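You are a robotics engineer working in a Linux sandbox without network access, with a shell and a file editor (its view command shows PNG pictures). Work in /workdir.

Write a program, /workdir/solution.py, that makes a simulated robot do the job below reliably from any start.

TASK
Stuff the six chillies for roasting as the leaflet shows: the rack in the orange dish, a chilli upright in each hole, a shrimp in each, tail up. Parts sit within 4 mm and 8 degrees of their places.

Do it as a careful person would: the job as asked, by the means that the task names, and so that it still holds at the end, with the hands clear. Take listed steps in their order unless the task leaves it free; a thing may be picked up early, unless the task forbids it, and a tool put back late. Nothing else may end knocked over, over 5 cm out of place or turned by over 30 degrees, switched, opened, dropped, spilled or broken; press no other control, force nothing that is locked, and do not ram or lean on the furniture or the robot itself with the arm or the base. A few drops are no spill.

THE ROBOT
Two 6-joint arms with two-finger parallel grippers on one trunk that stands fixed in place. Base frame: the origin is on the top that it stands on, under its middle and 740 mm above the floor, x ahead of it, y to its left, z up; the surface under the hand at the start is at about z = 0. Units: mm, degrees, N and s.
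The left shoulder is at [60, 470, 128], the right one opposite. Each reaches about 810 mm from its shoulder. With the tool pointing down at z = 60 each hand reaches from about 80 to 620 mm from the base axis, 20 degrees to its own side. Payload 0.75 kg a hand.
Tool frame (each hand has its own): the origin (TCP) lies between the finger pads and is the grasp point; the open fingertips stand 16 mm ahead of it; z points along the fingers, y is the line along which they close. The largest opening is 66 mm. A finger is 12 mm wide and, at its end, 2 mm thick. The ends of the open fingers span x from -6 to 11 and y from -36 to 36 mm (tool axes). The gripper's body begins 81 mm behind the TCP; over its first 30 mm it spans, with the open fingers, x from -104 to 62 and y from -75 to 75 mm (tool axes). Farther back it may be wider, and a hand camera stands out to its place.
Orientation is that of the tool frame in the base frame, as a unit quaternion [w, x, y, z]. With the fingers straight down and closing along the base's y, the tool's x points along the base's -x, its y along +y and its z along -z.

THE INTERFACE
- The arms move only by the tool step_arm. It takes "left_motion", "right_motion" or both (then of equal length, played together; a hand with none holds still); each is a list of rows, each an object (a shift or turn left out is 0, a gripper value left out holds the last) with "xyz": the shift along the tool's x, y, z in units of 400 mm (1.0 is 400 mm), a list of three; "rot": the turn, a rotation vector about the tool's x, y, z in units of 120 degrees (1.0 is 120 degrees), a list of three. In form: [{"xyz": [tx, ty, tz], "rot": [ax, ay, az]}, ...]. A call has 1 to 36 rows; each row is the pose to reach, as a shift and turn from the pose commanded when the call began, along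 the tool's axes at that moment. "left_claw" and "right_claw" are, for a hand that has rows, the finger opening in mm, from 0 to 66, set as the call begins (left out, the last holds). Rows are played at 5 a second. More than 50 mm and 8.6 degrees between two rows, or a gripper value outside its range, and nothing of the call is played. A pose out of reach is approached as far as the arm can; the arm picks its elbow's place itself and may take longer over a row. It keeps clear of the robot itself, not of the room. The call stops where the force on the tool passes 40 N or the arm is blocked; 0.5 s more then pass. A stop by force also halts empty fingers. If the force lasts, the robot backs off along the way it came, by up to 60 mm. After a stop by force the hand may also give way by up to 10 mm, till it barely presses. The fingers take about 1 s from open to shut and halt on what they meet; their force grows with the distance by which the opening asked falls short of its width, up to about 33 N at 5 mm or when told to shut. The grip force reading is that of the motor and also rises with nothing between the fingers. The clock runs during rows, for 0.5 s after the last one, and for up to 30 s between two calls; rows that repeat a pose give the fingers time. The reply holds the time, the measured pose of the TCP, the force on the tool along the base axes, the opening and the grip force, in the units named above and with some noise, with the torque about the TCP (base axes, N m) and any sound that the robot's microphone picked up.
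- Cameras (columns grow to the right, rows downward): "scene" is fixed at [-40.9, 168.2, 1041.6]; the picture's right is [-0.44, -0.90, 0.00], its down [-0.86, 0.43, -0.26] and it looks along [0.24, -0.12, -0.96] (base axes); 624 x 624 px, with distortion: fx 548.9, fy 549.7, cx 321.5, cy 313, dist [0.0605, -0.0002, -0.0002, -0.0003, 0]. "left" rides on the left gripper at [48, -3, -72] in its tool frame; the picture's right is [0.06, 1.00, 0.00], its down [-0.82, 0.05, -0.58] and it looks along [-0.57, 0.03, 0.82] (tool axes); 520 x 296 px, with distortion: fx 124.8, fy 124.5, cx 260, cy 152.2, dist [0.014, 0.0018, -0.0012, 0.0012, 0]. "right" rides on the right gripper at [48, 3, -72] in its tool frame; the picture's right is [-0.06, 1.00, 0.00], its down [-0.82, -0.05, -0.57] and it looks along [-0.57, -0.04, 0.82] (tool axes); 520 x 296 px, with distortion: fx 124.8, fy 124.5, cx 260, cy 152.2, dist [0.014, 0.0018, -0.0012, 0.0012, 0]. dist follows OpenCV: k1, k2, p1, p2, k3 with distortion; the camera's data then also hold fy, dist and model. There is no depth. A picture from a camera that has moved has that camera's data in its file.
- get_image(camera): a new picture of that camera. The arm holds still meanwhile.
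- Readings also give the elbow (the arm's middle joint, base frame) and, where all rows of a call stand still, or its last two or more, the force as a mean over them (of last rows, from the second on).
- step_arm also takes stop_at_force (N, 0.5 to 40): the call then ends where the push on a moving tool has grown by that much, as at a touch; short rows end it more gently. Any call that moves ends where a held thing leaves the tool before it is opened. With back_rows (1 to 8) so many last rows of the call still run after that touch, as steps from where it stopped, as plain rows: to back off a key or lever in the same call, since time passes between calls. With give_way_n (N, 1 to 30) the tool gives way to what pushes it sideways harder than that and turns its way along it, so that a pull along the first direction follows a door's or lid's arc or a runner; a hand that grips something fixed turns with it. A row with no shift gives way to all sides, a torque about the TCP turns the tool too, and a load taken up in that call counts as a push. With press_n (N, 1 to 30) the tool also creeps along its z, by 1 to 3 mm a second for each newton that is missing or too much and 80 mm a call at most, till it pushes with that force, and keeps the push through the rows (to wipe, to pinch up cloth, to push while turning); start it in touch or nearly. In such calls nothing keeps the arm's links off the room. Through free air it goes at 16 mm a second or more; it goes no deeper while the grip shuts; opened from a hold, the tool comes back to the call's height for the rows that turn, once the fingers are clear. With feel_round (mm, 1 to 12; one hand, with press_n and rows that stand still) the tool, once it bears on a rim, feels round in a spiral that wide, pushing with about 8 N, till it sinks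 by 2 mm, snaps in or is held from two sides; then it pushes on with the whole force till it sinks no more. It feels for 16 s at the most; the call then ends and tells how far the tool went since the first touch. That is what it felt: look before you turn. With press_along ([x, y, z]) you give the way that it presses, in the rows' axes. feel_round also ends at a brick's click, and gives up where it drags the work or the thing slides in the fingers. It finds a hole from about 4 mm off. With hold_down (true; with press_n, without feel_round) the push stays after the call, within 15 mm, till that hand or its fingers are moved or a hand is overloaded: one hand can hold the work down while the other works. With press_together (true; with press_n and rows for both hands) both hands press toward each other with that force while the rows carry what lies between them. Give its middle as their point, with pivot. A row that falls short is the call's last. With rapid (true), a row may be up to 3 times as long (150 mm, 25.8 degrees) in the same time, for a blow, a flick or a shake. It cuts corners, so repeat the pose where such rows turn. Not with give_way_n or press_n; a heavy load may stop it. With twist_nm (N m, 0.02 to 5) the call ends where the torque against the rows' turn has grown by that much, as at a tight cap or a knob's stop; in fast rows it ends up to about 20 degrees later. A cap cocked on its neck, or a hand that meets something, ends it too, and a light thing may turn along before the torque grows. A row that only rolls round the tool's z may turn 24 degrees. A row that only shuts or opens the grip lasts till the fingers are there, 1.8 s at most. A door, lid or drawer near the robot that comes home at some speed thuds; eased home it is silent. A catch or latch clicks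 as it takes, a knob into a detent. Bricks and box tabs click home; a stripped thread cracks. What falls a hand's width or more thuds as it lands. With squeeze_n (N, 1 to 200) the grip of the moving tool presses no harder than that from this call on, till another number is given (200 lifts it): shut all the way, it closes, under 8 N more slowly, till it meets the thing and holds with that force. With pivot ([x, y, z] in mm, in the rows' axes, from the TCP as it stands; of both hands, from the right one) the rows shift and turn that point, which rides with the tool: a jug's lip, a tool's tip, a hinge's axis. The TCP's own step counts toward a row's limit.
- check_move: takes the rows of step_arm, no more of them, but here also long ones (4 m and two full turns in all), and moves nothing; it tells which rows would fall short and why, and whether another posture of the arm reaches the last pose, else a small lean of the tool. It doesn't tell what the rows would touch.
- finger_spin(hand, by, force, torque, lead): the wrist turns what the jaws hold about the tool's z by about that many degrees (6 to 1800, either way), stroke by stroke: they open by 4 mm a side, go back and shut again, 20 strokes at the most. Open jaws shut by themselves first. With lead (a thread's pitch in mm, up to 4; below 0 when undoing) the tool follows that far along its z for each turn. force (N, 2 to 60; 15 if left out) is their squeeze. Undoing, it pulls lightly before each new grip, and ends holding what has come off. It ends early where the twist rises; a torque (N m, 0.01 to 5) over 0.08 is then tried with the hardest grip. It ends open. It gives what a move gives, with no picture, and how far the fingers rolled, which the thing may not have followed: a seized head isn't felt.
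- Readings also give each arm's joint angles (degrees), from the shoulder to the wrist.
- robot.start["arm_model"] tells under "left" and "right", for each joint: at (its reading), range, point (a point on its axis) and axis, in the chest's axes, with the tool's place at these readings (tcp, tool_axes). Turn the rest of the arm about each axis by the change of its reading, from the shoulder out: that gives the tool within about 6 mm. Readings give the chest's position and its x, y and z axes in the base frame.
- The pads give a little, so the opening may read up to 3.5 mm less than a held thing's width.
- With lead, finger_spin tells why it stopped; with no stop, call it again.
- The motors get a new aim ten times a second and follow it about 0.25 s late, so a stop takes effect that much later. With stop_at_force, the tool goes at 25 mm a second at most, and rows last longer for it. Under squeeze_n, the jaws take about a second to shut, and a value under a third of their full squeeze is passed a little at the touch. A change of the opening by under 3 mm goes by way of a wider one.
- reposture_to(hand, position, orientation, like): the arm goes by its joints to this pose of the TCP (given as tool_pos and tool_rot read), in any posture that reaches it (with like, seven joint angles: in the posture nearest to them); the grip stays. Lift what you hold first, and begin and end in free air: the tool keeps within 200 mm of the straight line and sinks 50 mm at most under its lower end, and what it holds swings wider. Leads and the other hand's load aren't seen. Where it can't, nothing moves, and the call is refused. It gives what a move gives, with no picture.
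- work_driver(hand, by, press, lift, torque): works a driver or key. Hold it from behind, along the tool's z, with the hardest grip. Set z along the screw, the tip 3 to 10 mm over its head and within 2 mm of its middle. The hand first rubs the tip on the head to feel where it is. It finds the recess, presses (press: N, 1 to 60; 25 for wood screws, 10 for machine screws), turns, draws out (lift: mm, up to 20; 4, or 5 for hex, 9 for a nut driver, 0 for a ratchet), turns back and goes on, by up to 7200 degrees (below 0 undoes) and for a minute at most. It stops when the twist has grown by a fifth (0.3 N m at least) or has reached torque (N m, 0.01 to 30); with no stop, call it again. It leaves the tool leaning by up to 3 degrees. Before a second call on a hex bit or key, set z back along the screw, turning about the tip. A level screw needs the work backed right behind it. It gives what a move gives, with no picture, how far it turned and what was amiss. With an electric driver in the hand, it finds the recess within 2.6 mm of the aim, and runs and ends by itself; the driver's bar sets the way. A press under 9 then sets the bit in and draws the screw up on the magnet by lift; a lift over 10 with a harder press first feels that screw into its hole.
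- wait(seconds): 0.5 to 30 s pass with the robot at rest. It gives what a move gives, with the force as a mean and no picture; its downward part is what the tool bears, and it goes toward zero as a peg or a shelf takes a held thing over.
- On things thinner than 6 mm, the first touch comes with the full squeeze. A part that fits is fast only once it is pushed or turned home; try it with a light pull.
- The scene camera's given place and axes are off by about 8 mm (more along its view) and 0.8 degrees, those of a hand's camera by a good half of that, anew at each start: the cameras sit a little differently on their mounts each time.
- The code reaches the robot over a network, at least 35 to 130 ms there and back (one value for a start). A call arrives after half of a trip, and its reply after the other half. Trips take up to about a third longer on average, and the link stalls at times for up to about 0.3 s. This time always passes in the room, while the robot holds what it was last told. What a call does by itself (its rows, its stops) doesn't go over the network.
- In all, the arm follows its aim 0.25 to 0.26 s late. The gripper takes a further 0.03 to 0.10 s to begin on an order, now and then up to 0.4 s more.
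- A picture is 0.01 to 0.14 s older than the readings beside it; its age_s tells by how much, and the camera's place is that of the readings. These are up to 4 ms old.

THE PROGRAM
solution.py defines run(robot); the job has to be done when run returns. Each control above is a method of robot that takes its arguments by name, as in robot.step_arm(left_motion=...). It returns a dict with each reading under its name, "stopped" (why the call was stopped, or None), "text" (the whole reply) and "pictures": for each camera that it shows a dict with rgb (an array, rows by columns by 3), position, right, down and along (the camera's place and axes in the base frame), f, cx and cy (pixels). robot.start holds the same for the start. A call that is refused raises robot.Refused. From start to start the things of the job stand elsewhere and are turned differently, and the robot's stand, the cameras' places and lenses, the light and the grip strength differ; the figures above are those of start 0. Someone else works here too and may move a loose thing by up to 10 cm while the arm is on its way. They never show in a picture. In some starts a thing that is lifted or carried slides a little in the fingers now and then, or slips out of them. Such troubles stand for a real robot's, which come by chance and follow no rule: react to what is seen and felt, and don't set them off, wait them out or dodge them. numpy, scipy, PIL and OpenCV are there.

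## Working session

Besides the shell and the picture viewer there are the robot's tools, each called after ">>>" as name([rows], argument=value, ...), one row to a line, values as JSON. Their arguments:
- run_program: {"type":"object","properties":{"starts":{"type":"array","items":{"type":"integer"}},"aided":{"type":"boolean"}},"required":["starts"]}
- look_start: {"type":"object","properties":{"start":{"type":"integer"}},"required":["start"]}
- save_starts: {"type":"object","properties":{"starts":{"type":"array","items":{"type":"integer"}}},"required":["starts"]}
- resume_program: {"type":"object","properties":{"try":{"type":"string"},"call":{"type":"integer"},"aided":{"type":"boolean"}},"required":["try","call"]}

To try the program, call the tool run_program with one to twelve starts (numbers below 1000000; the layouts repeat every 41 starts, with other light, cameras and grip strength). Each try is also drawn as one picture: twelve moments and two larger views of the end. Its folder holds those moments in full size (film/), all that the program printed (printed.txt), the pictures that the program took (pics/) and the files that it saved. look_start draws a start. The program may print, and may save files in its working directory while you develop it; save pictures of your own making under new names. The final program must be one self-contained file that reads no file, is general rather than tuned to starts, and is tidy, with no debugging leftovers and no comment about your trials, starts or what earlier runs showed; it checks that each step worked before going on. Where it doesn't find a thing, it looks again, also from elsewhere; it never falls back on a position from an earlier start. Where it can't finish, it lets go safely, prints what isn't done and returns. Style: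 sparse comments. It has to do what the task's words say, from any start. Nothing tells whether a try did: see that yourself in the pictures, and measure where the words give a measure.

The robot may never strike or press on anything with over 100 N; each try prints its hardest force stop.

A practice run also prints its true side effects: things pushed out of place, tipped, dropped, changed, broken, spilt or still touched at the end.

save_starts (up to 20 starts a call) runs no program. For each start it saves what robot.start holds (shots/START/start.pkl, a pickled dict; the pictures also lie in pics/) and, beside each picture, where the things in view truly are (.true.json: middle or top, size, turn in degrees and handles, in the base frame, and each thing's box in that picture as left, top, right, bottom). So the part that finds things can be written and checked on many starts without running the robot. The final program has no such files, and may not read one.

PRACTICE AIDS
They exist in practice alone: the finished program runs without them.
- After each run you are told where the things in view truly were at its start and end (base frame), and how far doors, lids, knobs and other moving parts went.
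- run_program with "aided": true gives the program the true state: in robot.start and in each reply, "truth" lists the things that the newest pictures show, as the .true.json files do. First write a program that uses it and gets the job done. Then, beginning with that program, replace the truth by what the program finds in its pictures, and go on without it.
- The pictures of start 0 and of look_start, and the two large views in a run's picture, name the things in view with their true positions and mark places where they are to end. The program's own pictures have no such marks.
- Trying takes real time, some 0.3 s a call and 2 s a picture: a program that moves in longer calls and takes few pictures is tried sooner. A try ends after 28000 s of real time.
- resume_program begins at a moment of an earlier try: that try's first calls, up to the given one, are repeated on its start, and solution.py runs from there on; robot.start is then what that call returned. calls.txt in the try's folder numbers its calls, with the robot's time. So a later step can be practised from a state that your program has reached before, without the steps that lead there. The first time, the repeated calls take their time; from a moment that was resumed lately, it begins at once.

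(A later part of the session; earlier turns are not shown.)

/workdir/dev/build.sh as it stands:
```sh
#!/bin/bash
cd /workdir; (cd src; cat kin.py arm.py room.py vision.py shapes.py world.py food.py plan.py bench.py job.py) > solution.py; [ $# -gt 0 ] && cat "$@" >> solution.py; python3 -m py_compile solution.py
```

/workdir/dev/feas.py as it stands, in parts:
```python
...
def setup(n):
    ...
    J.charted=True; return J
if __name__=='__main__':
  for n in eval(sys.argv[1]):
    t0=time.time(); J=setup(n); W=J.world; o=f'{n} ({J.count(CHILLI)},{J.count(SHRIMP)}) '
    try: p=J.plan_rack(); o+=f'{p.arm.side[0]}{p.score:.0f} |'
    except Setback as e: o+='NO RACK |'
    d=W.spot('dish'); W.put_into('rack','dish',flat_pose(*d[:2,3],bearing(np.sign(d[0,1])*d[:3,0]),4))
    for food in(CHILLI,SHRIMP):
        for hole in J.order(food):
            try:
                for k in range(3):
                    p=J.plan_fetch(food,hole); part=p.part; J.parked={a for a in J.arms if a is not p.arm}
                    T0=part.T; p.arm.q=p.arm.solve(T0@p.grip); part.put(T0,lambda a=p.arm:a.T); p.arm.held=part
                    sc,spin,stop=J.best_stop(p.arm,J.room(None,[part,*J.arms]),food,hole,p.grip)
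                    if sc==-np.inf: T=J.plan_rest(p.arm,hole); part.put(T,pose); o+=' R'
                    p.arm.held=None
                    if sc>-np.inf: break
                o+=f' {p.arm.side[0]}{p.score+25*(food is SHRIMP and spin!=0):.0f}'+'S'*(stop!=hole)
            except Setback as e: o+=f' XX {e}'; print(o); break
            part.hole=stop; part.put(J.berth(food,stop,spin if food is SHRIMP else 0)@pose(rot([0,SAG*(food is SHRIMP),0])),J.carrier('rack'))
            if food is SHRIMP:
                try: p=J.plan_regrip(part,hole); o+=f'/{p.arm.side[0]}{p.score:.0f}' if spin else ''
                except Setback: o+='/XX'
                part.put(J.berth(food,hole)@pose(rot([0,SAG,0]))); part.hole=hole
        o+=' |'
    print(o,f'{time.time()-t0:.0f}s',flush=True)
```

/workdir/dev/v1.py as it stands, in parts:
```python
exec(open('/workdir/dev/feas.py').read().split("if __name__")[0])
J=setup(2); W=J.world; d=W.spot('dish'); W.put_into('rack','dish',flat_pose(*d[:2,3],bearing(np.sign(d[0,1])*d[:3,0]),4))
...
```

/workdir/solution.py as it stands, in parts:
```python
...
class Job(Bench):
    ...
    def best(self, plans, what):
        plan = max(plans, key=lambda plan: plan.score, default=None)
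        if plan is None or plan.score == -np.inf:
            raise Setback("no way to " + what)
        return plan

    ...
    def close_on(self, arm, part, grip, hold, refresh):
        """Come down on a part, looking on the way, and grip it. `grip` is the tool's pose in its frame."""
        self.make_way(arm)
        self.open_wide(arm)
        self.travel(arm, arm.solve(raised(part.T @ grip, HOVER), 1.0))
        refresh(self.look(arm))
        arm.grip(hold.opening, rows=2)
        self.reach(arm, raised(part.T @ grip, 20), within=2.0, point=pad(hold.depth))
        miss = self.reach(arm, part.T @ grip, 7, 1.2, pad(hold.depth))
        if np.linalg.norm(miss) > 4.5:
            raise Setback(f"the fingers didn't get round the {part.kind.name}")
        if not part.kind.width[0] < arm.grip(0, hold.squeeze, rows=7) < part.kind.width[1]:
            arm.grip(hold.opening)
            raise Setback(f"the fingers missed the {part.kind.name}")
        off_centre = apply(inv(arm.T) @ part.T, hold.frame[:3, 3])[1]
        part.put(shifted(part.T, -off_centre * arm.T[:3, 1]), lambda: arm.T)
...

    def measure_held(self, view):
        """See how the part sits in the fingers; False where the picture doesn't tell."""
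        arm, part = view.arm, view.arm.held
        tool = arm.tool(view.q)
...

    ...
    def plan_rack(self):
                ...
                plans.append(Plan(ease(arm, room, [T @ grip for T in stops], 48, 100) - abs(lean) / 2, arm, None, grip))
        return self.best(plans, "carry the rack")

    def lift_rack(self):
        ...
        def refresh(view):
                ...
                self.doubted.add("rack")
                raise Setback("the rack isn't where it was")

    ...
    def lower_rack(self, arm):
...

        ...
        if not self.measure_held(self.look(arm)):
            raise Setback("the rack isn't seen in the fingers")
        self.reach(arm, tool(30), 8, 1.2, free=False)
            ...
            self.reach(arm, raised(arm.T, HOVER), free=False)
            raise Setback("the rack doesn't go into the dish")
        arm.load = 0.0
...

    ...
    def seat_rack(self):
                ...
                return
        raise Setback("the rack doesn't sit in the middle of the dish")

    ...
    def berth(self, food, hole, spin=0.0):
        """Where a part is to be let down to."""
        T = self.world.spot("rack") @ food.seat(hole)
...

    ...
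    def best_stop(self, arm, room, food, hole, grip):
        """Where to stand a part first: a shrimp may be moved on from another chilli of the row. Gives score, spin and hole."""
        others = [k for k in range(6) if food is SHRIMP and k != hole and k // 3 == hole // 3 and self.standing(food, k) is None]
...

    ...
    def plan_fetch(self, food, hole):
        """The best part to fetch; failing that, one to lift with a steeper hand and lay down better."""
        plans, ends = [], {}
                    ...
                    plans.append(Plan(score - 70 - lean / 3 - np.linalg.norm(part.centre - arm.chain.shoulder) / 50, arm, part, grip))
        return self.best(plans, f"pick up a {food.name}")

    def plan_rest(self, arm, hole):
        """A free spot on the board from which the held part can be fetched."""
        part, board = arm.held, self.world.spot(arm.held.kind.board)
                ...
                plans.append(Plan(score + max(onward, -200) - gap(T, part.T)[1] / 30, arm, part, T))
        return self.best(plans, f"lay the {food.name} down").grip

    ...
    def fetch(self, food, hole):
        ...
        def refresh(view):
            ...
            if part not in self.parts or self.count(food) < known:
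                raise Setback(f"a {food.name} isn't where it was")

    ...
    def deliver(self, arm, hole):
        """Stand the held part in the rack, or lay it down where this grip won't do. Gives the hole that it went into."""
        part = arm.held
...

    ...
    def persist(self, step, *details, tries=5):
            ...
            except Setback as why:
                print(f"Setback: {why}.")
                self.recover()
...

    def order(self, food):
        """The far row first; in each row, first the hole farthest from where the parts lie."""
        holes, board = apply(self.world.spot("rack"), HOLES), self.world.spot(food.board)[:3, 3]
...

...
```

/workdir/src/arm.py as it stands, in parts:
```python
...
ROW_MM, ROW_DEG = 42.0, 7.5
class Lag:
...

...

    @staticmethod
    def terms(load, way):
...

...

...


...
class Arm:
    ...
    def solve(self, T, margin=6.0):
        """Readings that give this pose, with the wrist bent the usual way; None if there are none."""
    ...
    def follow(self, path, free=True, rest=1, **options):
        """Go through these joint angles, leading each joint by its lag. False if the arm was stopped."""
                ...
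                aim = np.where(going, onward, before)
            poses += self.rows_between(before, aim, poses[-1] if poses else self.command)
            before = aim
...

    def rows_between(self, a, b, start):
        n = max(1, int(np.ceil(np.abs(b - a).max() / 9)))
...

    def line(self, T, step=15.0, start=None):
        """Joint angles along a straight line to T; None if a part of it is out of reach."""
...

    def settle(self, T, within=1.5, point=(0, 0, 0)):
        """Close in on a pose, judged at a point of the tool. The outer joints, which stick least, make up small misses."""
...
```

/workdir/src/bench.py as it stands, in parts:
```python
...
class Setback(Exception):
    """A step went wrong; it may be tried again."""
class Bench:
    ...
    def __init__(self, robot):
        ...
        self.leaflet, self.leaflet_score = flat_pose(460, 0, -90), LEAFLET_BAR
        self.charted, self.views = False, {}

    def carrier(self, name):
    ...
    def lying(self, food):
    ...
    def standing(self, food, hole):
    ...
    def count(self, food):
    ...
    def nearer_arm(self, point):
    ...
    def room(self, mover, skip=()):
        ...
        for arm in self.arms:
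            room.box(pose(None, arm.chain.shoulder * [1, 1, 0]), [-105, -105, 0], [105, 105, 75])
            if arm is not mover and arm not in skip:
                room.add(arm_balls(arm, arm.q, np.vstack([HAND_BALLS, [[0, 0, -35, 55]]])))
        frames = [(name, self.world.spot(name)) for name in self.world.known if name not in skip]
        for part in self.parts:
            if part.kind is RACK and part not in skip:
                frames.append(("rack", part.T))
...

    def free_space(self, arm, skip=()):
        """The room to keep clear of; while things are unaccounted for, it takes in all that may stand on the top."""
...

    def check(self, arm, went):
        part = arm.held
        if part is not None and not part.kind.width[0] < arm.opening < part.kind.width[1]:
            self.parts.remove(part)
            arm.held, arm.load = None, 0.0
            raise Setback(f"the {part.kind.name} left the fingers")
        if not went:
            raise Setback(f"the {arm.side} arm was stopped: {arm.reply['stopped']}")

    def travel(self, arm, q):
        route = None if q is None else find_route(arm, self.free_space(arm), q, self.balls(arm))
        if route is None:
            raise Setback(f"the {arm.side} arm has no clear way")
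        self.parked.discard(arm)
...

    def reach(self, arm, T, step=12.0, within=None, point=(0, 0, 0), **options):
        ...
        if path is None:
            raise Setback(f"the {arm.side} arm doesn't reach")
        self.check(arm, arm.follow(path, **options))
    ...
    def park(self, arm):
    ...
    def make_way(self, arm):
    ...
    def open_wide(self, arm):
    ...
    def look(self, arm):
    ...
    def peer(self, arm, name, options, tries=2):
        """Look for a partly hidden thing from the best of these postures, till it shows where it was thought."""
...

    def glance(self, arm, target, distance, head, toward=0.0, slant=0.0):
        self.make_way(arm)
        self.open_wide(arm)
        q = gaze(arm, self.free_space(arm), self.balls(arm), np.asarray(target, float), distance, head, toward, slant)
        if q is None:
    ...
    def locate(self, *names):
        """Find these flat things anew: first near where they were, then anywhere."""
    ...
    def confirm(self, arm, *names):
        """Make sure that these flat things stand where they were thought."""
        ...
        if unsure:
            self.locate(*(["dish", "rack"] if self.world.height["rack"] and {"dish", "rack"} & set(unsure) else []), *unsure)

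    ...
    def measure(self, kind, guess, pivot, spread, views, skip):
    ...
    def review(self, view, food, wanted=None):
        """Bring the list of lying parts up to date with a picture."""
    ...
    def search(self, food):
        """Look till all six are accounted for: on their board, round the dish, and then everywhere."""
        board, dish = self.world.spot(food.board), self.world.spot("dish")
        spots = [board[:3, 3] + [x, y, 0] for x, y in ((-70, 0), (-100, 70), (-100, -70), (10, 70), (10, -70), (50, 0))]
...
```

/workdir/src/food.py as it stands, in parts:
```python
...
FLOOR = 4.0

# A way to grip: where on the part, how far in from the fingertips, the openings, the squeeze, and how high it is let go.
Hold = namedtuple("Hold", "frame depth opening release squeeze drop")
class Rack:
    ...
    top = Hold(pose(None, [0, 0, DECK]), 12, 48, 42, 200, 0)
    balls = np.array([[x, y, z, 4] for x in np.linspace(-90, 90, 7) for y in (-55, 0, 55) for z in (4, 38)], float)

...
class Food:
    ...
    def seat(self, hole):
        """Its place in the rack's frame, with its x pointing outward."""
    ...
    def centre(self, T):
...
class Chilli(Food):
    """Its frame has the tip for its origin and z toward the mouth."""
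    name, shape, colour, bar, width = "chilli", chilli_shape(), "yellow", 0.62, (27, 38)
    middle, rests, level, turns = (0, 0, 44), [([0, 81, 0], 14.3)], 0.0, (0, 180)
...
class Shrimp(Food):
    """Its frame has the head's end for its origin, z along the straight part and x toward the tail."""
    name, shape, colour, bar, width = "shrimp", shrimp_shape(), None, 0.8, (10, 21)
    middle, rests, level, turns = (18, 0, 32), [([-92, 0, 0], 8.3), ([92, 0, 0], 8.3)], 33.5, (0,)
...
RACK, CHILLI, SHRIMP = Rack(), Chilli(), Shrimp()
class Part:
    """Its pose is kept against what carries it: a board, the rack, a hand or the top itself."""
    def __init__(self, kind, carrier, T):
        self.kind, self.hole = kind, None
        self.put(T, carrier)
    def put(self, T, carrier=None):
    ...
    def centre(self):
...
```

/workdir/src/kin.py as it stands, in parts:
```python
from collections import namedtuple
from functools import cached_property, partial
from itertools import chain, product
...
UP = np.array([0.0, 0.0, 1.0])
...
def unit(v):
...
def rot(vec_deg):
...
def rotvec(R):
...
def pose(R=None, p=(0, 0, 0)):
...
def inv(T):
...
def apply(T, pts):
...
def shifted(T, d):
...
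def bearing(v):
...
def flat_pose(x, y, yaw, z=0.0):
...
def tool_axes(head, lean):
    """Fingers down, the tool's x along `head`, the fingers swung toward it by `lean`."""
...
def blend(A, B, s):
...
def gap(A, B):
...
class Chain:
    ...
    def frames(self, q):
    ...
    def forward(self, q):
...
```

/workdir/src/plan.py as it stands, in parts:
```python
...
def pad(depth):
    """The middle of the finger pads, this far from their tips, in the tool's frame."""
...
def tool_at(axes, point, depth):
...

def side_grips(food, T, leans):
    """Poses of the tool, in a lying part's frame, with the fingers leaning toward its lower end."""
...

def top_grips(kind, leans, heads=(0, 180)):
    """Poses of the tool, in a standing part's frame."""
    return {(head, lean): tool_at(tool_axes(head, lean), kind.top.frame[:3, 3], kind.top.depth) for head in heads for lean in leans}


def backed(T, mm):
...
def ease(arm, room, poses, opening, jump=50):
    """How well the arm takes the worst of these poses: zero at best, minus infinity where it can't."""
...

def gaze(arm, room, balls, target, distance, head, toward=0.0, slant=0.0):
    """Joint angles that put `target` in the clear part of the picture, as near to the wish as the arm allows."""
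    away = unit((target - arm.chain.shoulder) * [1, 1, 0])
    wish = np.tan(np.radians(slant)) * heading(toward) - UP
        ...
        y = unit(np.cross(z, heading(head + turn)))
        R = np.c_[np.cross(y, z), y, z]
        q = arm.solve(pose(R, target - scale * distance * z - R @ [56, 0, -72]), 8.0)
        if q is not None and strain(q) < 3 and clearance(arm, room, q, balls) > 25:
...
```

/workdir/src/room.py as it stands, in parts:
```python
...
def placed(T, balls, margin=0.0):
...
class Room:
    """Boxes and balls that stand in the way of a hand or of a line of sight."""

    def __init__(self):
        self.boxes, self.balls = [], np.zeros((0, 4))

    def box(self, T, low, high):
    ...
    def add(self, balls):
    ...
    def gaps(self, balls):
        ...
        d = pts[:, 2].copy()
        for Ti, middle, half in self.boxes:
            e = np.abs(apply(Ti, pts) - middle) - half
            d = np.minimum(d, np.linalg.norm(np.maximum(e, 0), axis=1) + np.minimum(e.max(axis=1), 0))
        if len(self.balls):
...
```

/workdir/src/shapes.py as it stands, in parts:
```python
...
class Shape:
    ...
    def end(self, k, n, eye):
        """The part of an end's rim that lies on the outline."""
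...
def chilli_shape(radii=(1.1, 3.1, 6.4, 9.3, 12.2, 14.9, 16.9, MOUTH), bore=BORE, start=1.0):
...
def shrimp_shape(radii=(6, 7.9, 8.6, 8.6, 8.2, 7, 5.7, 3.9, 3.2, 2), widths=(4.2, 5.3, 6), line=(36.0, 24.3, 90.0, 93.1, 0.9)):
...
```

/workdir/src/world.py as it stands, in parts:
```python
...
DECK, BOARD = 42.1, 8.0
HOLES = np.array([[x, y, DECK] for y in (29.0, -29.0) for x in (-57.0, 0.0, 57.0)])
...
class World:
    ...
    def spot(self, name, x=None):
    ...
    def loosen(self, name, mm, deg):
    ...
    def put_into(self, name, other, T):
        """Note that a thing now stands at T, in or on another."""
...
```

```bash
cd /workdir; cat > dev/sub.py <<'EOF'
def sub(f,a,b):
    f='/workdir/src/'+f if '/' not in f else f
    s=open(f).read(); assert s.count(a)==1,(f,a,s.count(a)); open(f,'w').write(s.replace(a,b))
def between(f,a,z,b):
    f='/workdir/src/'+f if '/' not in f else f
    s=open(f).read(); assert s.count(a)==1,(f,a,s.count(a)); i=s.index(a); j=s.index(z,i+len(a)) if z else len(s); open(f,'w').write(s[:i]+b+s[j:])
EOF
python3 - <<'EOF'
exec(open('/workdir/dev/sub.py').read())
between('arm.py',"    def rows_between","    def line(",'''    def rows_between(self, a, b):
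        n = max(1, int(np.ceil(np.abs(b - a).max() / 9)))
        while True:
            poses = [self.chain.forward(a + (b - a) * i / n) for i in range(n + 1)]
            worst = np.max([np.divide(gap(A, B), (ROW_MM, ROW_DEG)) for A, B in zip(poses, poses[1:])])
            if worst <= 1:
                return poses[1:]
            n = max(n + 1, int(n * worst))

''')
sub('arm.py',"self.rows_between(before, aim, poses[-1] if poses else self.command)","self.rows_between(before, aim)")
sub('room.py',"""Boxes and balls that stand in the way of a hand or of a line of sight.\"\"\"

    def __init__(self):
        self.boxes, self.balls = [], np.zeros((0, 4))
""","""Boxes, balls and round posts that stand in the way of a hand or of a line of sight.\"\"\"

    def __init__(self):
        self.boxes, self.posts, self.balls = [], [], np.zeros((0, 4))
""")
sub('room.py',"""        for Ti, middle, half in self.boxes:
            e = np.abs(apply(Ti, pts) - middle) - half
            d =""","""        beyond = [np.abs(apply(Ti, pts) - middle) - half for Ti, middle, half in self.boxes]
        beyond += [np.c_[np.hypot(pts[:, 0] - x, pts[:, 1] - y) - radius, pts[:, 2] - top] for x, y, radius, top in self.posts]
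        for e in beyond:
            d =""")
sub('bench.py',"""            room.box(pose(None, arm.chain.shoulder * [1, 1, 0]), [-105, -105, 0], [105, 105, 75])
""","""            room.posts += [(*arm.chain.shoulder[:2], radius, top) for radius, top in ((116, 84), (76, 190))]
""")
sub('bench.py',"""        for part in self.parts:
            if part.kind is RACK and""","""        if self.seated:
            frames.append(("dish", shifted(self.world.spot("rack"), -FLOOR * UP)))
        for part in self.parts:
            if part.kind is RACK and""")
sub('bench.py',"self.charted, self.views = False, {}","self.charted, self.seated, self.views = False, False, {}")
sub('bench.py',"""            self.locate(*(["dish", "rack"] if self.world.height["rack"] and {"dish", "rack"} & set(unsure) else []), *unsure)""","""            self.locate(*unsure)""")
sub('bench.py',"""board, dish = self.world.spot(food.board), self.world.spot("dish")""","""board, dish = self.world.spot(food.board), self.world.spot("rack" if self.seated else "dish")""")
sub('bench.py',"""def glance(self, arm, target, distance, head, toward=0.0, slant=0.0):""","""def glance(self, arm, target, *wish):""")
sub('bench.py',"""np.asarray(target, float), distance, head, toward, slant)""","""np.asarray(target, float), *wish)""")
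sub('plan.py',"""def gaze(arm, room, balls, target, distance, head, toward=0.0, slant=0.0):
    \"\"\"Joint angles that put `target` in the clear part of the picture, as near to the wish as the arm allows.\"\"\"
""","""def gaze(arm, room, balls, target, distance, head, toward=0.0, slant=0.0, tip=0.0):
    \"\"\"Joint angles that put `target` high in the picture, or `tip` degrees lower, as near to the wish as the arm allows.\"\"\"
""")
sub('plan.py',"R = np.c_[np.cross(y, z), y, z]\n","R = np.c_[np.cross(y, z), y, z] @ rot([0, tip, 0])\n")
between('plan.py',"def side_grips","def top_grips",'''def side_grips(hold, T, leans):
    """Poses of the tool, in a lying part's frame, with the fingers leaning toward its lower end."""
    H = T @ hold.frame
    across = hold.aside * unit(np.cross(UP, H[:3, 2]))
    return {(way, side, lean): inv(T) @ tool_at(tool_axes(bearing(-way * H[:3, 2]), way * lean), H[:3, 3] + side * across, hold.depth)
            for way in (1, -1) for side in ((1, -1) if hold.aside else (0,)) for lean in leans}


''')
between('food.py',"# A way to grip","    balls = np.array([[x, y, z, 4]",'''@dataclass(eq=False)
class Hold:
    """A way to grip: where on the part, and how far in from the fingertips."""
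    frame: np.ndarray
    depth: float
    opening: float
    width: tuple
    release: float
    squeeze: float
    drops: tuple
    leans: tuple
    aside: float = 0.0
    cost: float = 0.0


class Rack:
    name, colour, bar, mass = "rack", None, 0.6, 0.35
    top = Hold(pose(None, [0, 0, DECK]), 12, 48, (22, 36), 42, 200, (0,), range(-30, 31, 5))
''')
between('food.py','    name, shape, colour, bar, width = "chilli"',"    @staticmethod",'''    name, shape, colour, bar = "chilli", chilli_shape(), "yellow", 0.62
    middle, rests, level, turns = (0, 0, 44), [([0, 81, 0], 14.3)], 0.0, (0, 180)
    sides = (Hold(pose(None, [0, 0, 60]), 7, 52, (27, 38), 43, 15, (3,), range(20, 46, 5)),
             Hold(pose(None, [0, 0, 68]), 3, 18, (1, 10), 14, 15, (3,), (45, 50, 55), aside=13, cost=40))
    top = Hold(pose(None, [0, 0, 62]), 5, 46, (27, 38), 43, 12, (1.5,), range(-30, 31, 10))

''')
between('food.py','    name, shape, colour, bar, width = "shrimp"',"    @staticmethod",'''    name, shape, colour, bar = "shrimp", shrimp_shape(), None, 0.8
    middle, rests, level, turns = (18, 0, 32), [([-92, 0, 0], 8.3), ([92, 0, 0], 8.3)], 33.5, (0,)
    sides = (Hold(pose(rot([0, 6, 0]), [0, 0, 37]), 3, 36, (10, 21), 28, 12, (9, 12, 15, 18, 21), range(25, 46, 5)),)
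    top = Hold(pose(None, [5, 0, 50]), 6, 32, (9, 21), 30, 15, (2,), range(-30, 31, 10))

''')
sub('food.py',"self.kind, self.hole = kind, None","self.kind, self.hole, self.hold = kind, None, None")
sub('kin.py',"from functools","from dataclasses import dataclass\nfrom functools")
sub('plan.py',"""def top_grips(kind, leans, heads=(0, 180)):
    \"\"\"Poses of the tool, in a standing part's frame.\"\"\"
    return {(head, lean): tool_at(tool_axes(head, lean), kind.top.frame[:3, 3], kind.top.depth) for head in heads for lean in leans}
""","""def top_grips(hold):
    \"\"\"Leans and poses of the tool, in a standing part's frame.\"\"\"
    return [(lean, tool_at(tool_axes(head, lean), hold.frame[:3, 3], hold.depth)) for head in (0, 180) for lean in hold.leans]
""")
between('bench.py',"    def check(self","    def travel(",'''    def check(self, arm, went):
        part = arm.held
        if part is not None and not part.hold.width[0] < arm.opening < part.hold.width[1]:
            self.lose(arm)
            raise Setback(f"the {part.kind.name} left the fingers")
        if not went:
            raise Setback(f"the {arm.side} arm was stopped: {arm.reply['stopped']}")

    def lose(self, arm):
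        self.parts.remove(arm.held)
        arm.held, arm.load = None, 0.0

''')
EOF
cat > src/job.py <<'EOF'


# --------------------------------------------------------------------- job

HOVER = 48.0
# A shrimp comes to rest leaning toward its tail, so its chilli is set leaning a little the other way.
SAG, LEAN = 7.0, 4.0
Plan = namedtuple("Plan", "score arm part grip how")
Stop = namedtuple("Stop", "score hole spin drop")


def about(point, turn):
    return pose(None, point) @ pose(rot(turn)) @ pose(None, -np.asarray(point, float))


def raised(T, mm):
    return shifted(T, mm * UP)


def likelier(narrow, wide):
    return wide if wide.quality > narrow.quality + 0.06 else narrow


def best(plans, what):
    plan = max(plans, key=lambda plan: plan.score, default=None)
    if plan is None or plan.score == -np.inf:
        raise Setback("no way to " + what)
    return plan


class Job(Bench):
    def __init__(self, robot):
        super().__init__(robot)
        self.done, self.unchecked = set(), set()

    def holder(self):
        return next((arm for arm in self.arms if arm.held is not None), None)

    def room_for(self, *parts):
        return self.room(None, [*parts, *self.arms, *(arm.held for arm in self.arms)])

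    def close_on(self, arm, part, grip, hold, refresh):
        """Come down on a part, looking on the way, and grip it. `grip` is the tool's pose in its frame."""
        self.make_way(arm)
        self.open_wide(arm)
        entry = backed(grip, 14) if hold.aside else grip
        self.travel(arm, arm.solve(raised(part.T @ entry, HOVER), 1.0))
        refresh(self.look(arm))
        arm.grip(hold.opening, rows=2)
        self.reach(arm, raised(part.T @ entry, 0 if hold.aside else 20), within=2.0, point=pad(hold.depth))
        miss = self.reach(arm, part.T @ grip, 7, 1.2, pad(hold.depth))
        if np.linalg.norm(miss) > 4.5:
            raise Setback(f"the fingers didn't get round the {part.kind.name}")
        if not hold.width[0] < arm.grip(0, hold.squeeze, rows=7) < hold.width[1]:
            arm.grip(hold.opening)
            raise Setback(f"the fingers missed the {part.kind.name}")
        off_centre = (inv(arm.T) @ part.T @ grip @ [*pad(hold.depth), 1])[1]
        part.put(shifted(part.T, -off_centre * arm.T[:3, 1]), lambda: arm.T)
        arm.held, arm.load, part.hole, part.hold = part, part.kind.mass, None, hold

    def see_rack(self, view):
        if "rack" not in view.shown:
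            self.doubted.add("rack")
            raise Setback("the rack isn't where it was")

    def measure_held(self, view):
        """See how the part sits in the fingers; False where the picture doesn't tell."""
        arm, part = view.arm, view.arm.held
        tool = arm.tool(view.q)
        pivot = tool @ pose(None, pad(part.hold.depth))
        found = likelier(*(self.measure(part.kind, tool @ part.local, pivot, spread, [view], [part])
                           for spread in ([2, 4, 2, 1.5, 0.7, 1.5], [5, 14, 5, 5, 1, 5])))
        if found.quality > part.kind.bar:
            part.local = inv(tool) @ found.T
        return found.quality > part.kind.bar

    def let_go(self, arm, carrier):
        part = arm.held
        part.put(part.T, self.carrier(carrier))
        arm.held, arm.load = None, 0.0
        arm.grip(part.hold.release)
        return part

    def withdraw(self, arm, back=35.0):
        for mm, up in ((back, 30), (back, 10), (0, 45), (back / 2, 10), (0, 20)):
            T = backed(arm.T, mm)
            first, second = arm.line(T), arm.line(raised(T, up), start=T)
            if first and second:
                return self.check(arm, arm.follow(first + second))

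    # The rack

    def rack_ends(self, rack, dish):
        return min((dish @ pose(rot([0, 0, turn])) for turn in (0, 180)), key=lambda T: gap(rack, T)[1])

    def plan_rack(self):
        rack, dish = self.world.spot("rack"), raised(self.world.spot("dish"), FLOOR)
        goal, room = self.rack_ends(rack, dish), self.room_for("rack", "dish")
        stops = [rack, raised(rack, HOVER), raised(blend(rack, goal, 0.5), HOVER), raised(goal, HOVER), goal]
        return best((Plan(ease(arm, room, [T @ grip for T in stops], 48, 100) - abs(lean) / 2, arm, None, grip, None)
                     for arm in self.arms for lean, grip in top_grips(RACK.top)), "carry the rack")

    def lift_rack(self):
        plan = self.plan_rack()
        arm, rack = plan.arm, Part(RACK, self.carrier("rack"), self.world.spot("rack"))
        self.close_on(arm, rack, plan.grip, RACK.top, self.see_rack)
        self.parts.append(rack)
        self.world.known.discard("rack")
        self.reach(arm, raised(arm.T, HOVER), free=False)
        return arm

    def lower_rack(self, arm):
        rack = arm.held

        def tool(height):
            return raised(self.rack_ends(rack.T, self.world.spot("dish")), FLOOR + height) @ inv(rack.local)

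        self.measure_held(self.look(arm))
        beside = (arm.solve(tool(height) @ pose(rot([roll, 0, 0]), [ahead, aside, 0]))
                  for height, roll, ahead, aside in product((100, 150), (-25, 0, 25), (-40, 40), (-210, -140, 140, 210)))
        if self.peer(arm, "dish", beside) is None:
            self.locate("dish")
        self.travel(arm, arm.solve(tool(HOVER), 1.0))
        self.reach(arm, tool(36), 25, 2.0, free=False)
        if not self.measure_held(self.look(arm)):
            raise Setback("the rack isn't seen in the fingers")
        self.reach(arm, tool(30), 8, 1.2, free=False)
        miss = self.reach(arm, tool(10), 6, free=False)
        if miss[2] < 6:
            self.check(arm, arm.settle(tool(10), 1.2))
            miss = self.reach(arm, tool(-1), 4, free=False)
        if miss[2] > 5:
            self.reach(arm, raised(arm.T, HOVER), free=False)
            raise Setback("the rack doesn't go into the dish")
        arm.load = 0.0
        self.reach(arm, arm.T, free=False)
        self.parts.remove(self.let_go(arm, "dish"))
        outward = np.sign(rack.T[0, 1])
        self.world.put_into("rack", "dish", flat_pose(*rack.T[:2, 3], bearing(outward * rack.T[:3, 0]), FLOOR))
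        self.world.loosen("rack", 2.5, 1.5)
        self.withdraw(arm, 30)

    def rack_is_seated(self, arm):
        world = self.world
        self.open_wide(arm)
        room, balls, middle = self.free_space(arm), self.balls(arm), world.spot("dish")[:3, 3]
        around = [gaze(arm, room, balls, middle, 260, head, head + 180, slant, 10) for head in range(60, 301, 30) for slant in (0, 35)]
        view = self.peer(arm, "dish", around, 4)
        if view is None or "rack" not in view.shown:
            self.locate("dish", "rack")
            view = self.views[arm]
        rack = world.spot("rack")
        found = self.measure(RACK, rack, raised(rack, DECK), [3, 3, 1, 1, 1, 5], [view], ["rack"]).T
        mm, deg = gap(found, self.rack_ends(rack, raised(world.spot("dish"), FLOOR)))
        return mm < 2.8 and deg < 3

    def seat_rack(self):
        for _ in range(4):
            arm = self.holder()
            if arm is None:
                self.confirm(self.nearer_arm(self.world.spot("rack")[:3, 3]), "rack", "dish")
                arm = self.lift_rack()
            self.lower_rack(arm)
            if self.rack_is_seated(arm):
                self.world.known.discard("dish")
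                self.seated = True
                return
        raise Setback("the rack doesn't sit in the middle of the dish")

    # Planning for chillies and shrimps

    def berth(self, food, hole, spin=0.0):
        """Where a part is to be let down to."""
        if food is CHILLI:
            return self.world.spot("rack") @ food.seat(hole) @ about([0, 0, DECK], [0, -LEAN, 0]) @ pose(rot([0, 0, spin]))
        return self.standing(CHILLI, hole).T @ pose(rot([0, 0, spin]), [0, 0, food.level])

    def stops(self, arm, room, food, hole, grip, hold, drops):
        """The turns about the upright with which a part can be let into a hole; a shrimp's right turn is much preferred."""
        for spin in range(0, 360, 10) if hold is not food.top else [0]:
            T, cost = self.berth(food, hole, spin), 0
            if food is SHRIMP and spin:
                cost = 25 if room.gaps(placed(T @ pose(rot([0, SAG, 0])), food.balls[-4:])).min() > 3 else np.inf
            above = ease(arm, room, [raised(T, HOVER) @ grip], hold.release) - cost
            for drop in drops if above > -np.inf else []:
                P = raised(T, drop) @ grip
                yield Stop(above + ease(arm, room, [P, backed(P, 35)], hold.release) - drop + drops[0], hole, spin, drop)

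    def best_stop(self, arm, room, food, hole, grip, hold, drops):
        """Where to stand a part first: a shrimp may be moved on from another chilli of the row."""
        stop = max([Stop(-np.inf, hole, 0, 0), *self.stops(arm, room, food, hole, grip, hold, drops)])
        if food is SHRIMP and hold is not food.top and stop.score < -45:
            for other in range(6):
                if other != hole and other // 3 == hole // 3 and self.standing(food, other) is None:
                    stop = max([stop, *(s._replace(score=min(s.score, -30) - 15) for s in self.stops(arm, room, food, other, grip, hold, drops))])
        return stop

    def fetches(self, food, T, around, hole, ends):
        """The ways to take a part that lies at T to a hole; `ends` remembers how each would end."""
        for arm, hold in product(self.arms, food.sides):
            for key, grip in side_grips(hold, T, hold.leans).items():
                case = (arm, hold, key, T[2, 1] > 0)
                if ends.get(case, 0) == -np.inf:
                    continue
                score = ease(arm, around, [T @ grip, raised(T, HOVER) @ grip], hold.opening)
                if score > -np.inf:
                    if case not in ends:
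                        ends[case] = self.best_stop(arm, self.room_for(), food, hole, grip, hold, hold.drops[:2]).score
                    yield Plan(score + ends[case] - hold.cost - abs(key[2] - 33) / 4 - 4 * (arm in self.parked), arm, None, grip, hold)

    def plan_fetch(self, food, hole):
        """The best part to fetch; failing that, one to lift with a steeper hand and lay down better."""
        plans, ends, hold = [], {}, food.sides[0]
        for part in self.lying(food):
            around = self.room_for(part)
            plans += [plan._replace(part=part) for plan in self.fetches(food, part.T, around, hole, ends)]
            for arm, (key, grip) in product(self.arms, side_grips(hold, part.T, (0, 10, 20, 30)).items()):
                score = ease(arm, around, [part.T @ grip, raised(part.T, HOVER) @ grip], hold.opening)
                plans.append(Plan(score - 80 - key[2] / 3 - np.linalg.norm(part.centre - arm.chain.shoulder) / 50, arm, part, grip, hold))
        return best(plans, f"pick up a {food.name}")

    def plan_rest(self, arm, hole):
        """A free spot on the board from which the held part can be fetched."""
        part, board = arm.held, self.world.spot(arm.held.kind.board)
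        food, room, grip = part.kind, self.room_for(), inv(part.local)
        options, ends = [], {}
        for x, y, yaw, rest in product(range(-80, 81, 40), range(-80, 81, 40), range(0, 360, 30), range(len(food.rests))):
            T = food.lying(*apply(board, [x, y, 0])[:2], yaw, rest, BOARD)
            if (T @ grip)[2, 2] < -0.5 and room.gaps(placed(raised(T, 12), food.balls)).min() > 8:
                options.append((ease(arm, room, [raised(T, 2) @ grip, raised(T, HOVER) @ grip], part.hold.opening), len(options), T))
        plans = []
        for score, _, T in sorted(options, reverse=True)[:150]:
            if score > -np.inf:
                onward = max((plan.score for plan in self.fetches(food, T, room, hole, ends)), default=-np.inf)
                plans.append(Plan(score + max(onward, -200) - gap(T, part.T)[1] / 30, arm, part, grip, T))
        return best(plans, f"lay the {food.name} down").how

    def plan_regrip(self, part, ways):
        """How to grip a standing part from above and take it through one of these lists of poses, each with its cost."""
        room, hold, plans = self.room_for(part), part.kind.top, []
        for arm, (lean, grip) in product(self.arms, top_grips(hold)):
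            start = ease(arm, room, [part.T @ grip, raised(part.T, HOVER) @ grip], hold.opening) - abs(lean) / 3 - 4 * (arm in self.parked)
            for cost, poses in ways if start > -np.inf else []:
                plans.append(Plan(start + ease(arm, room, [T @ grip for T in poses], hold.release) - cost, arm, part, grip, poses))
        return best(plans, f"grip the {part.kind.name} from above")

    def turns(self, part):
        """The ways to turn a standing shrimp's tail outward while its head stays in the chilli."""
        others = self.room_for(part, self.standing(CHILLI, part.hole))
        spin = bearing((inv(self.berth(SHRIMP, part.hole)) @ part.T)[:3, 0])
        for start, lift in product((spin, spin - 360 * np.sign(spin)), (5, 16, 28)):
            poses = [raised(self.berth(SHRIMP, part.hole, s), lift) for s in np.linspace(start, 0, int(abs(start) / 8) + 2)]
            free = min(others.gaps(placed(T, SHRIMP.balls[3:])).min() for T in poses)
            if free > 1:
                yield lift / 3 + abs(start) / 30 + 2 * max(7 - free, 0), [part.T, *poses]

    # Handling chillies and shrimps

    def fetch(self, food, hole):
        self.search(food)
        _, arm, part, grip, hold = self.plan_fetch(food, hole)
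        known = self.count(food)

        def refresh(view):
            self.review(view, food, part)
            if part not in self.parts or self.count(food) < known:
                raise Setback(f"a {food.name} isn't where it was")

        self.close_on(arm, part, grip, hold, refresh)
        self.reach(arm, raised(arm.T, HOVER), 16)
        self.lookout = arm.q
        self.measure_held(self.look(arm))

    def lay_down(self, arm, hole):
        part, T = arm.held, self.plan_rest(arm, hole)
        self.travel(arm, arm.solve(raised(T, HOVER) @ inv(part.local), 1.0))
        self.measure_held(self.look(arm))
        self.reach(arm, raised(T, 20) @ inv(part.local), within=2.0)
        self.reach(arm, raised(T, 2) @ inv(part.local), 6, 1.5)
        self.let_go(arm, part.kind.board).put(T)
        self.withdraw(arm, 20)

    def deliver(self, arm, hole):
        """Stand the held part in the rack, or lay it down where this grip won't do."""
        part = arm.held
        self.confirm(arm, "rack")
        stop = self.best_stop(arm, self.room_for(), part.kind, hole, inv(part.local), part.hold, part.hold.drops)
        if stop.score == -np.inf:
            self.lay_down(arm, hole)
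        else:
            self.stand(arm, *stop[1:])

    def stand(self, arm, hole, spin, drop):
        """Let the held part down into its place, once it has been seen to sit in the fingers as thought."""
        part = arm.held

        def tool(height):
            return raised(self.berth(part.kind, hole, spin), height) @ inv(part.local)

        def seen_from(q):
            self.travel(arm, q)
            return self.measure_held(self.look(arm)) or part.hold is part.kind.top

        views = (arm.solve(tool(HOVER + rise), 1.0) for rise in (6, 36, 66))
        if not any(seen_from(q) for q in views if q is not None) and not seen_from(self.lookout):
            raise Setback(f"the {part.kind.name} isn't seen in the fingers")
        if gap(arm.T, tool(HOVER + 6))[0] > 12:
            self.travel(arm, arm.solve(tool(HOVER + 6), 1.0))
            self.look(arm)
        if "rack" in self.doubted:
            raise Setback("the rack isn't where it was")
        for height, step, within in ((HOVER, 12, 1.5), (drop + 14, 8, 1.2), (drop, 5, 1.2)):
            self.reach(arm, tool(height), step, within, part.local[:3, 3])
        self.release(arm, hole, spin)

    def place(self, part, hole, spin=0.0):
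        """Note a part as standing in a hole, till a look tells better."""
        rest = self.berth(SHRIMP, hole, spin) @ pose(rot([0, SAG, 0])) if part.kind is SHRIMP else self.berth(CHILLI, hole)
        part.put(rest, self.carrier("rack"))
        part.hole = hole
        self.unchecked.add(hole)

    def release(self, arm, hole, spin=0.0):
        self.place(self.let_go(arm, "rack"), hole, spin)
        self.withdraw(arm)

    def lose(self, arm):
        """What slips out over an empty hole may have gone into it."""
        part, T = arm.held, arm.held.T
        super().lose(arm)
        for hole in range(6) if self.seated else []:
            if self.standing(part.kind, hole) is None and (part.kind is CHILLI or self.standing(CHILLI, hole) is not None):
                local = inv(self.berth(part.kind, hole)) @ T
                if np.linalg.norm(local[:2, 3]) < 18:
                    self.place(part, hole, bearing(local[:3, 0]))
                    self.parts.append(part)

    def regrip(self, part, ways):
        plan = self.plan_regrip(part, ways)
        self.close_on(plan.arm, part, plan.grip, part.kind.top, self.see_rack)
        return plan.arm, plan.how

    def straighten(self, part):
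        hole = part.hole
        arm, (T,) = self.regrip(part, [(0, [raised(self.berth(CHILLI, hole), CHILLI.top.drops[0])])])
        self.reach(arm, T @ inv(part.local), 3, 1.0, part.local[:3, 3])
        self.release(arm, hole)

    def turn(self, part):
        hole = part.hole
        arm, poses = self.regrip(part, list(self.turns(part)))
        grip, head = inv(part.local), part.local[:3, 3]
        self.reach(arm, poses[1] @ grip, 6, 1.5, head)
        path = [arm.solve(T @ grip, 1.0) for T in poses[2:]]
        if any(q is None for q in path):
            raise Setback(f"the {arm.side} arm doesn't reach")
        self.check(arm, arm.follow(path))
        self.reach(arm, raised(self.berth(SHRIMP, hole), SHRIMP.top.drops[0]) @ grip, 5, 1.0, head)
        self.release(arm, hole)

    def lift_out(self, part, hole):
        T = self.berth(SHRIMP, hole)
        arm, _ = self.regrip(part, [(0, [raised(T, HOVER), T])])
        self.reach(arm, raised(arm.T, HOVER))

    # Checking

    def measure_standing(self, part, views, wide=1.0):
        T = part.T
        if part.kind is CHILLI:
            pivot, spread = T @ pose(None, [0, 0, DECK]), [3, 3, 0.01, 0.6, 0.6, 1.2]
        else:
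            pivot, spread = T, [3.5, 3.5, 6, 1, 1, 2]
        return self.measure(part.kind, T, pivot, wide * np.array(spread), views, [part])

    def inspect(self, hole):
        """Measure what stands in a hole, from two sides or more."""
        target = apply(self.world.spot("rack"), HOLES[hole] + [0, 0, 30])
        busy = [arm for arm in self.arms if arm not in self.parked]
        arm, views = busy[0] if busy else self.nearer_arm(target), []
        away, parts = bearing(target - arm.chain.shoulder), [self.standing(food, hole) for food in (CHILLI, SHRIMP)]
        missing = parts = [part for part in parts if part is not None]
        for turn, slant in ((-50, 40), (50, 40), (0, 10), (-90, 25), (90, 25)):
            view = self.glance(arm, target, 140, away + turn + 180, away + turn, slant, 13)
            if view is not None and "rack" in view.shown:
                views.append(view)
            if len(views) >= 2:
                missing = []
                for part in parts[::-1]:
                    found = likelier(*(self.measure_standing(part, views, wide) for wide in (1, 2.5)))
                    if found.quality > 0.55:
                        part.put(found.T)
                    else:
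                        missing.append(part)
                if not missing:
                    break
        if len(views) < 2:
            self.doubted.add("rack")
            raise Setback("the rack isn't seen")
        self.unchecked.discard(hole)
        if missing and missing[0] is parts[-1]:
            self.parts.remove(parts[-1])
            raise Setback(f"the {parts[-1].kind.name} doesn't stand in its place")

    def posture(self, part):
        """A standing part's turn (sideways, outward, round the upright) and the shift of its middle, against its place."""
        local = inv(part.kind.seat(part.hole)) @ part.local
        return rotvec(local[:3, :3]), part.kind.centre(local) - part.kind.middle

    def is_crooked(self, part):
        (sideways, outward, spin), shift = self.posture(part)
        if part.kind is CHILLI:
            return abs(sideways) > 3.5 or not -6.5 < outward < 1.5
        return np.hypot(sideways, spin) > 4.5 or shift[2] > 1

    def fill(self, food, hole):
        touches = 0
        for _ in range(24):
            part = next((part for part in self.parts if part.kind is food and part.hole is not None and (food, part.hole) not in self.done), None)
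            if self.holder() is not None:
                self.deliver(self.holder(), hole)
            elif self.unchecked:
                self.inspect(min(self.unchecked))
            elif part is None:
                self.fetch(food, hole)
            elif part.hole != hole:
                self.lift_out(part, hole)
            elif food is SHRIMP and self.is_crooked(part) and touches < 4:
                touches += 1
                self.turn(part)
            elif self.is_crooked(self.standing(CHILLI, hole)) and touches < 4:
                touches += 1
                self.straighten(self.standing(CHILLI, hole))
            else:
                self.done.add((food, hole))
                return
        raise Setback(f"the {food.name} doesn't get into its place")

    def recover(self):
        for arm in self.arms:
            if arm not in self.parked and arm.T[2, 3] < 130:
                self.withdraw(arm, 0 if arm.held else 35)

    def persist(self, step, *details, tries=5):
        for _ in range(tries):
            try:
                step(*details)
                return True
            except Setback as why:
                print(f"Setback: {why}.")
                self.recover()
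        return False

    def order(self, food):
        """The far row first; in each row, first the hole farthest from where the parts lie."""
        holes, board = apply(self.world.spot("rack"), HOLES), self.world.spot(food.board)[:3, 3]
        return sorted(range(6), key=lambda hole: (hole // 3, -np.linalg.norm(holes[hole] - board)))

    def work(self):
        if not self.persist(self.survey, tries=2):
            return
        for food in (CHILLI, SHRIMP):
            self.persist(self.search, food)
        if not self.persist(self.seat_rack):
            return
        for food in (CHILLI, SHRIMP):
            for hole in self.order(food):
                if not self.persist(self.fill, food, hole):
                    return
        for arm in self.arms:
            self.park(arm)


def run(robot):
    Job(robot).work()
EOF
python3 - <<'EOF'
exec(open('/workdir/dev/sub.py').read())
between('/workdir/dev/feas.py',"if __name__",None,'''if __name__=='__main__':
  for n in eval(sys.argv[1]):
    t0=time.time(); J=setup(n); W=J.world; o=f'{n} '
    try: p=J.plan_rack(); o+=f'{p.arm.side[0]}{p.score:.0f} |'
    except Setback as e: o+='NO RACK |'
    d=W.spot('dish'); W.put_into('rack','dish',flat_pose(*d[:2,3],bearing(np.sign(d[0,1])*d[:3,0]),4))
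    for food in(CHILLI,SHRIMP):
        for hole in J.order(food):
            try:
                for k in range(3):
                    p=J.plan_fetch(food,hole); part=p.part; part.hold=p.how; J.parked={a for a in J.arms if a is not p.arm}
                    T0=part.T; p.arm.q=p.arm.solve(T0@p.grip); part.put(T0,lambda a=p.arm:a.T); p.arm.held=part
                    st=J.best_stop(p.arm,J.room_for(),food,hole,p.grip,p.how,p.how.drops)
                    if st.score==-np.inf: T=J.plan_rest(p.arm,hole); part.put(T,pose); o+=' R'
                    p.arm.held=None
                    if st.score>-np.inf: break
                o+=f' {p.arm.side[0]}{p.score+25*(food is SHRIMP and st.spin!=0):.0f}'+'S'*(st.hole!=hole)+'W'*bool(p.how.aside)+(f'd{st.drop}' if st.drop>12 else '')
            except Setback as e: o+=f' XX {e}'; print(o); break
            J.place(part,st.hole,st.spin)
            if food is SHRIMP:
                T=J.berth(food,hole)
                try: p=J.plan_regrip(part,list(J.turns(part)) if st.hole==hole else [(0,[raised(T,HOVER),T])]); o+=f'/{p.arm.side[0]}{p.score:.0f}' if st.spin or st.hole!=hole else ''
                except Setback: o+='/XX'
                J.place(part,hole)
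        o+=' |'
    print(o,f'{time.time()-t0:.0f}s',flush=True)
''')
EOF
export OMP_NUM_THREADS=1 OPENBLAS_NUM_THREADS=1; (timeout 570 python3 dev/feas.py 'range(0,40,2)' > /tmp/f0.txt 2>&1 & timeout 570 python3 dev/feas.py 'range(1,40,2)' > /tmp/f1.txt 2>&1; wait); sort -n /tmp/f0.txt /tmp/f1.txt
```

```text
0 l0 | l-0 l-0 l-0 l-0 l-2 l-4 | r-17 r-10 r-10 r-26/l-10 r-18/l-11 r-16d15/l-11 | 31s
1 l0 | l-0 l-0 l-1 l-1 l-0 l-0 | r-25 r-28 r-10/r-3 r-19d15/l-11 r-22d15/l-9 r-13d15/r-10 | 29s
2 l-0 | l-0 l-0 l-0 l-1 l-0 l-0 | r-18 r-10 r-9 r-13d15/l-11 r-13d15/r-6 r-59d21/r-7 | 28s
3 l0 | l-0 l-0 l-1 l-1 l-1 l-43W | r-20 r-20 r-21 r-11/l-10 r-12/l-10 r-10/r-8 | 23s
4 l-3 | l-0 l-0 l-1 l-0 l-0 l-4 | r-22 r-16 r-13 r-12/l-10 r-10/r-6 r-10/r-6 | 37s
5 l0 | l-0 l-0 l-0 l-0 l-1 l-2 | r-20 r-22 r-33 r-29S/l-4 r-30Sd15/l-4 r-17d15/l-11 | 31s
6 l0 | l-0 l-0 l-0 l-0 l-0 l-0 | r-18 r-13 r-13 r-23/l-10 r-22/l-10 r-16d15/l-11 | 37s
7 r-3 | l-0 l-0 l-2 l-1 l-1 l-2 | r-17 r-9 r-9 r-12d15/r-6 r-11d15/r-6 r-11/r-5 | 37s
8 r-0 | l-0 l-0 l-1 l-0 l-1 l-8 | r-17 r-9 r-9 r-11d15/r-5 r-10/r-5 r-59d15/r-4 | 45s
9 r-0 | l-0 l-0 l-0 l-1 l-2 l-4 | r-22 r-11 r-9 r-14d15/r-7 r-11/r-6 r-14/r-6 | 49s
10 r0 | r-0 r-2 r-2 l-4 l-3 l-1 | r-28 r-15 r-11 r-13/l-9 r-10/r-6 r-10/r-6 | 39s
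11 r-3 | l-0 l-0 l-0 l-0 l-0 l-6 | r-19 r-11 r-9 r-14d15/l-11 r-12d15/r-6 r-59d18/r-6 | 40s
12 l0 | l-0 l-0 l-0 l-1 l-0 l-0 | r-18 r-16 r-14 r-14d15/l-11 r-15/l-11 r-10/l-10 | 33s
13 r0 | l-0 l-0 l-0 l-1 l-2 l-0 | r-27 r-24 r-20 r-17d15/l-11 r-19/r-11 r-18d15/r-12 | 35s
14 l-8 | l-0 l-0 l-1 l-1 l-1 l-1 | r-18 r-9 r-9 r-13/l-10 r-14/r-6 r-22/r-6 | 33s
15 l0 | l-0 l-0 l-0 l-0 l-0 l-1 | r-20 r-22 r-34 r-30S/l-4 r-30Sd15/l-4 r-16d15/l-11 | 31s
16 l-0 | l-0 l-0 l-0 l-0 l-1 l-4 | r-19 r-11 r-10 r-16/l-10 r-13d15/r-6 r-13d15/r-7 | 40s
17 l0 | l-0 l-0 l-0 l-2 l-1 l-1 | r-18 r-11 r-10 r-31d15/l-11 r-25/l-11 R r-10/r-7 | 43s
18 l-3 | l-0 l-0 l-1 l-1 l-1 l-5 | r-18 r-10 r-9 r-12d15/l-10 r-11/r-6 r-10/r-6 | 36s
19 l-7 | l-0 l-0 l-1 l-1 l-1 l-1 | r-18 r-11 r-9 r-14d15/l-10 r-14/r-6 R r-10/r-6 | 43s
20 l-8 | l-0 l-0 l-2 l-0 l-1 l-6 | r-18 r-9 r-9 r-11/l-10 r-11d15/r-6 r-10/r-6 | 32s
21 l-5 | l-0 l-0 l-0 l-1 l-0 l-2 | r-18 r-10 r-9 r-14d15/l-10 r-11/r-6 r-12/r-6 | 31s
22 r-0 | r-0 r-1 r-3 r-4 l-8 l-6 | r-17 r-9 r-10 r-10/r-3 r-10/r-7 r-19d15 | 30s
23 r-8 | l-0 l-0 l-0 l-0 l-0 l-0 | r-17 r-9 r-9 r-11/l-10 r-11d15/r-6 r-10/r-6 | 25s
24 l0 | l-0 l-0 l-0 l-0 l-1 l-3 | r-24 r-25 r-27 r-15d15/l-11 r-14/l-10 r-10/l-10 | 23s
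25 r0 | l-0 l-0 l-2 l-0 l-1 l-6 | r-17 r-9 r-9 r-12d15/r-5 r-10/r-5 r-21d15 | 30s
26 r0 | l-0 l-0 l-0 l-1 l-2 r-10 | r-13 r-9 r-9 r-12d15/r-6 r-10/r-5 r-19d15 | 24s
27 l0 | l-0 l-0 l-0 l-3 l-2 l-9 | r-18 r-10 r-9 r-13d15/l-14 r-13/r-11 r-59d21/r-11 | 23s
28 r-4 | l-0 l-0 l-1 l-0 l-1 l-1 | r-21 r-12 r-10 r-13/l-10 r-11/r-6 r-12/r-6 | 25s
29 l0 | l-0 l-0 l-0 l-1 l-0 l-0 | r-18 r-19 r-23 r-31Sd15/l-4 r-27/l-13 r-16d15/l-19 | 21s
30 l-5 | l-0 l-0 l-0 l-0 l-0 l-3 | r-18 r-9 r-11d15/r-5 r-13/l-9 r-15d15/r-6 r-15d15/r-5 | 27s
31 r0 | r-0 r-0 l-5 l-5 l-10 r-17 | r-13 r-9 r-9 r-10/r-14 r-10/r-6 r-59d15/r-6 | 23s
32 l-8 | l-0 l-0 l-0 l-1 l-1 l-3 | r-17 r-9 r-9 r-14d15/l-11 r-12d15/r-7 R r-10/r-6 | 42s
33 l0 | l-0 l-0 l-0 l-0 l-0 l-1 | r-17 r-12 r-11 r-30S/l-4 r-25/l-11 R r-10/l-10 | 32s
```

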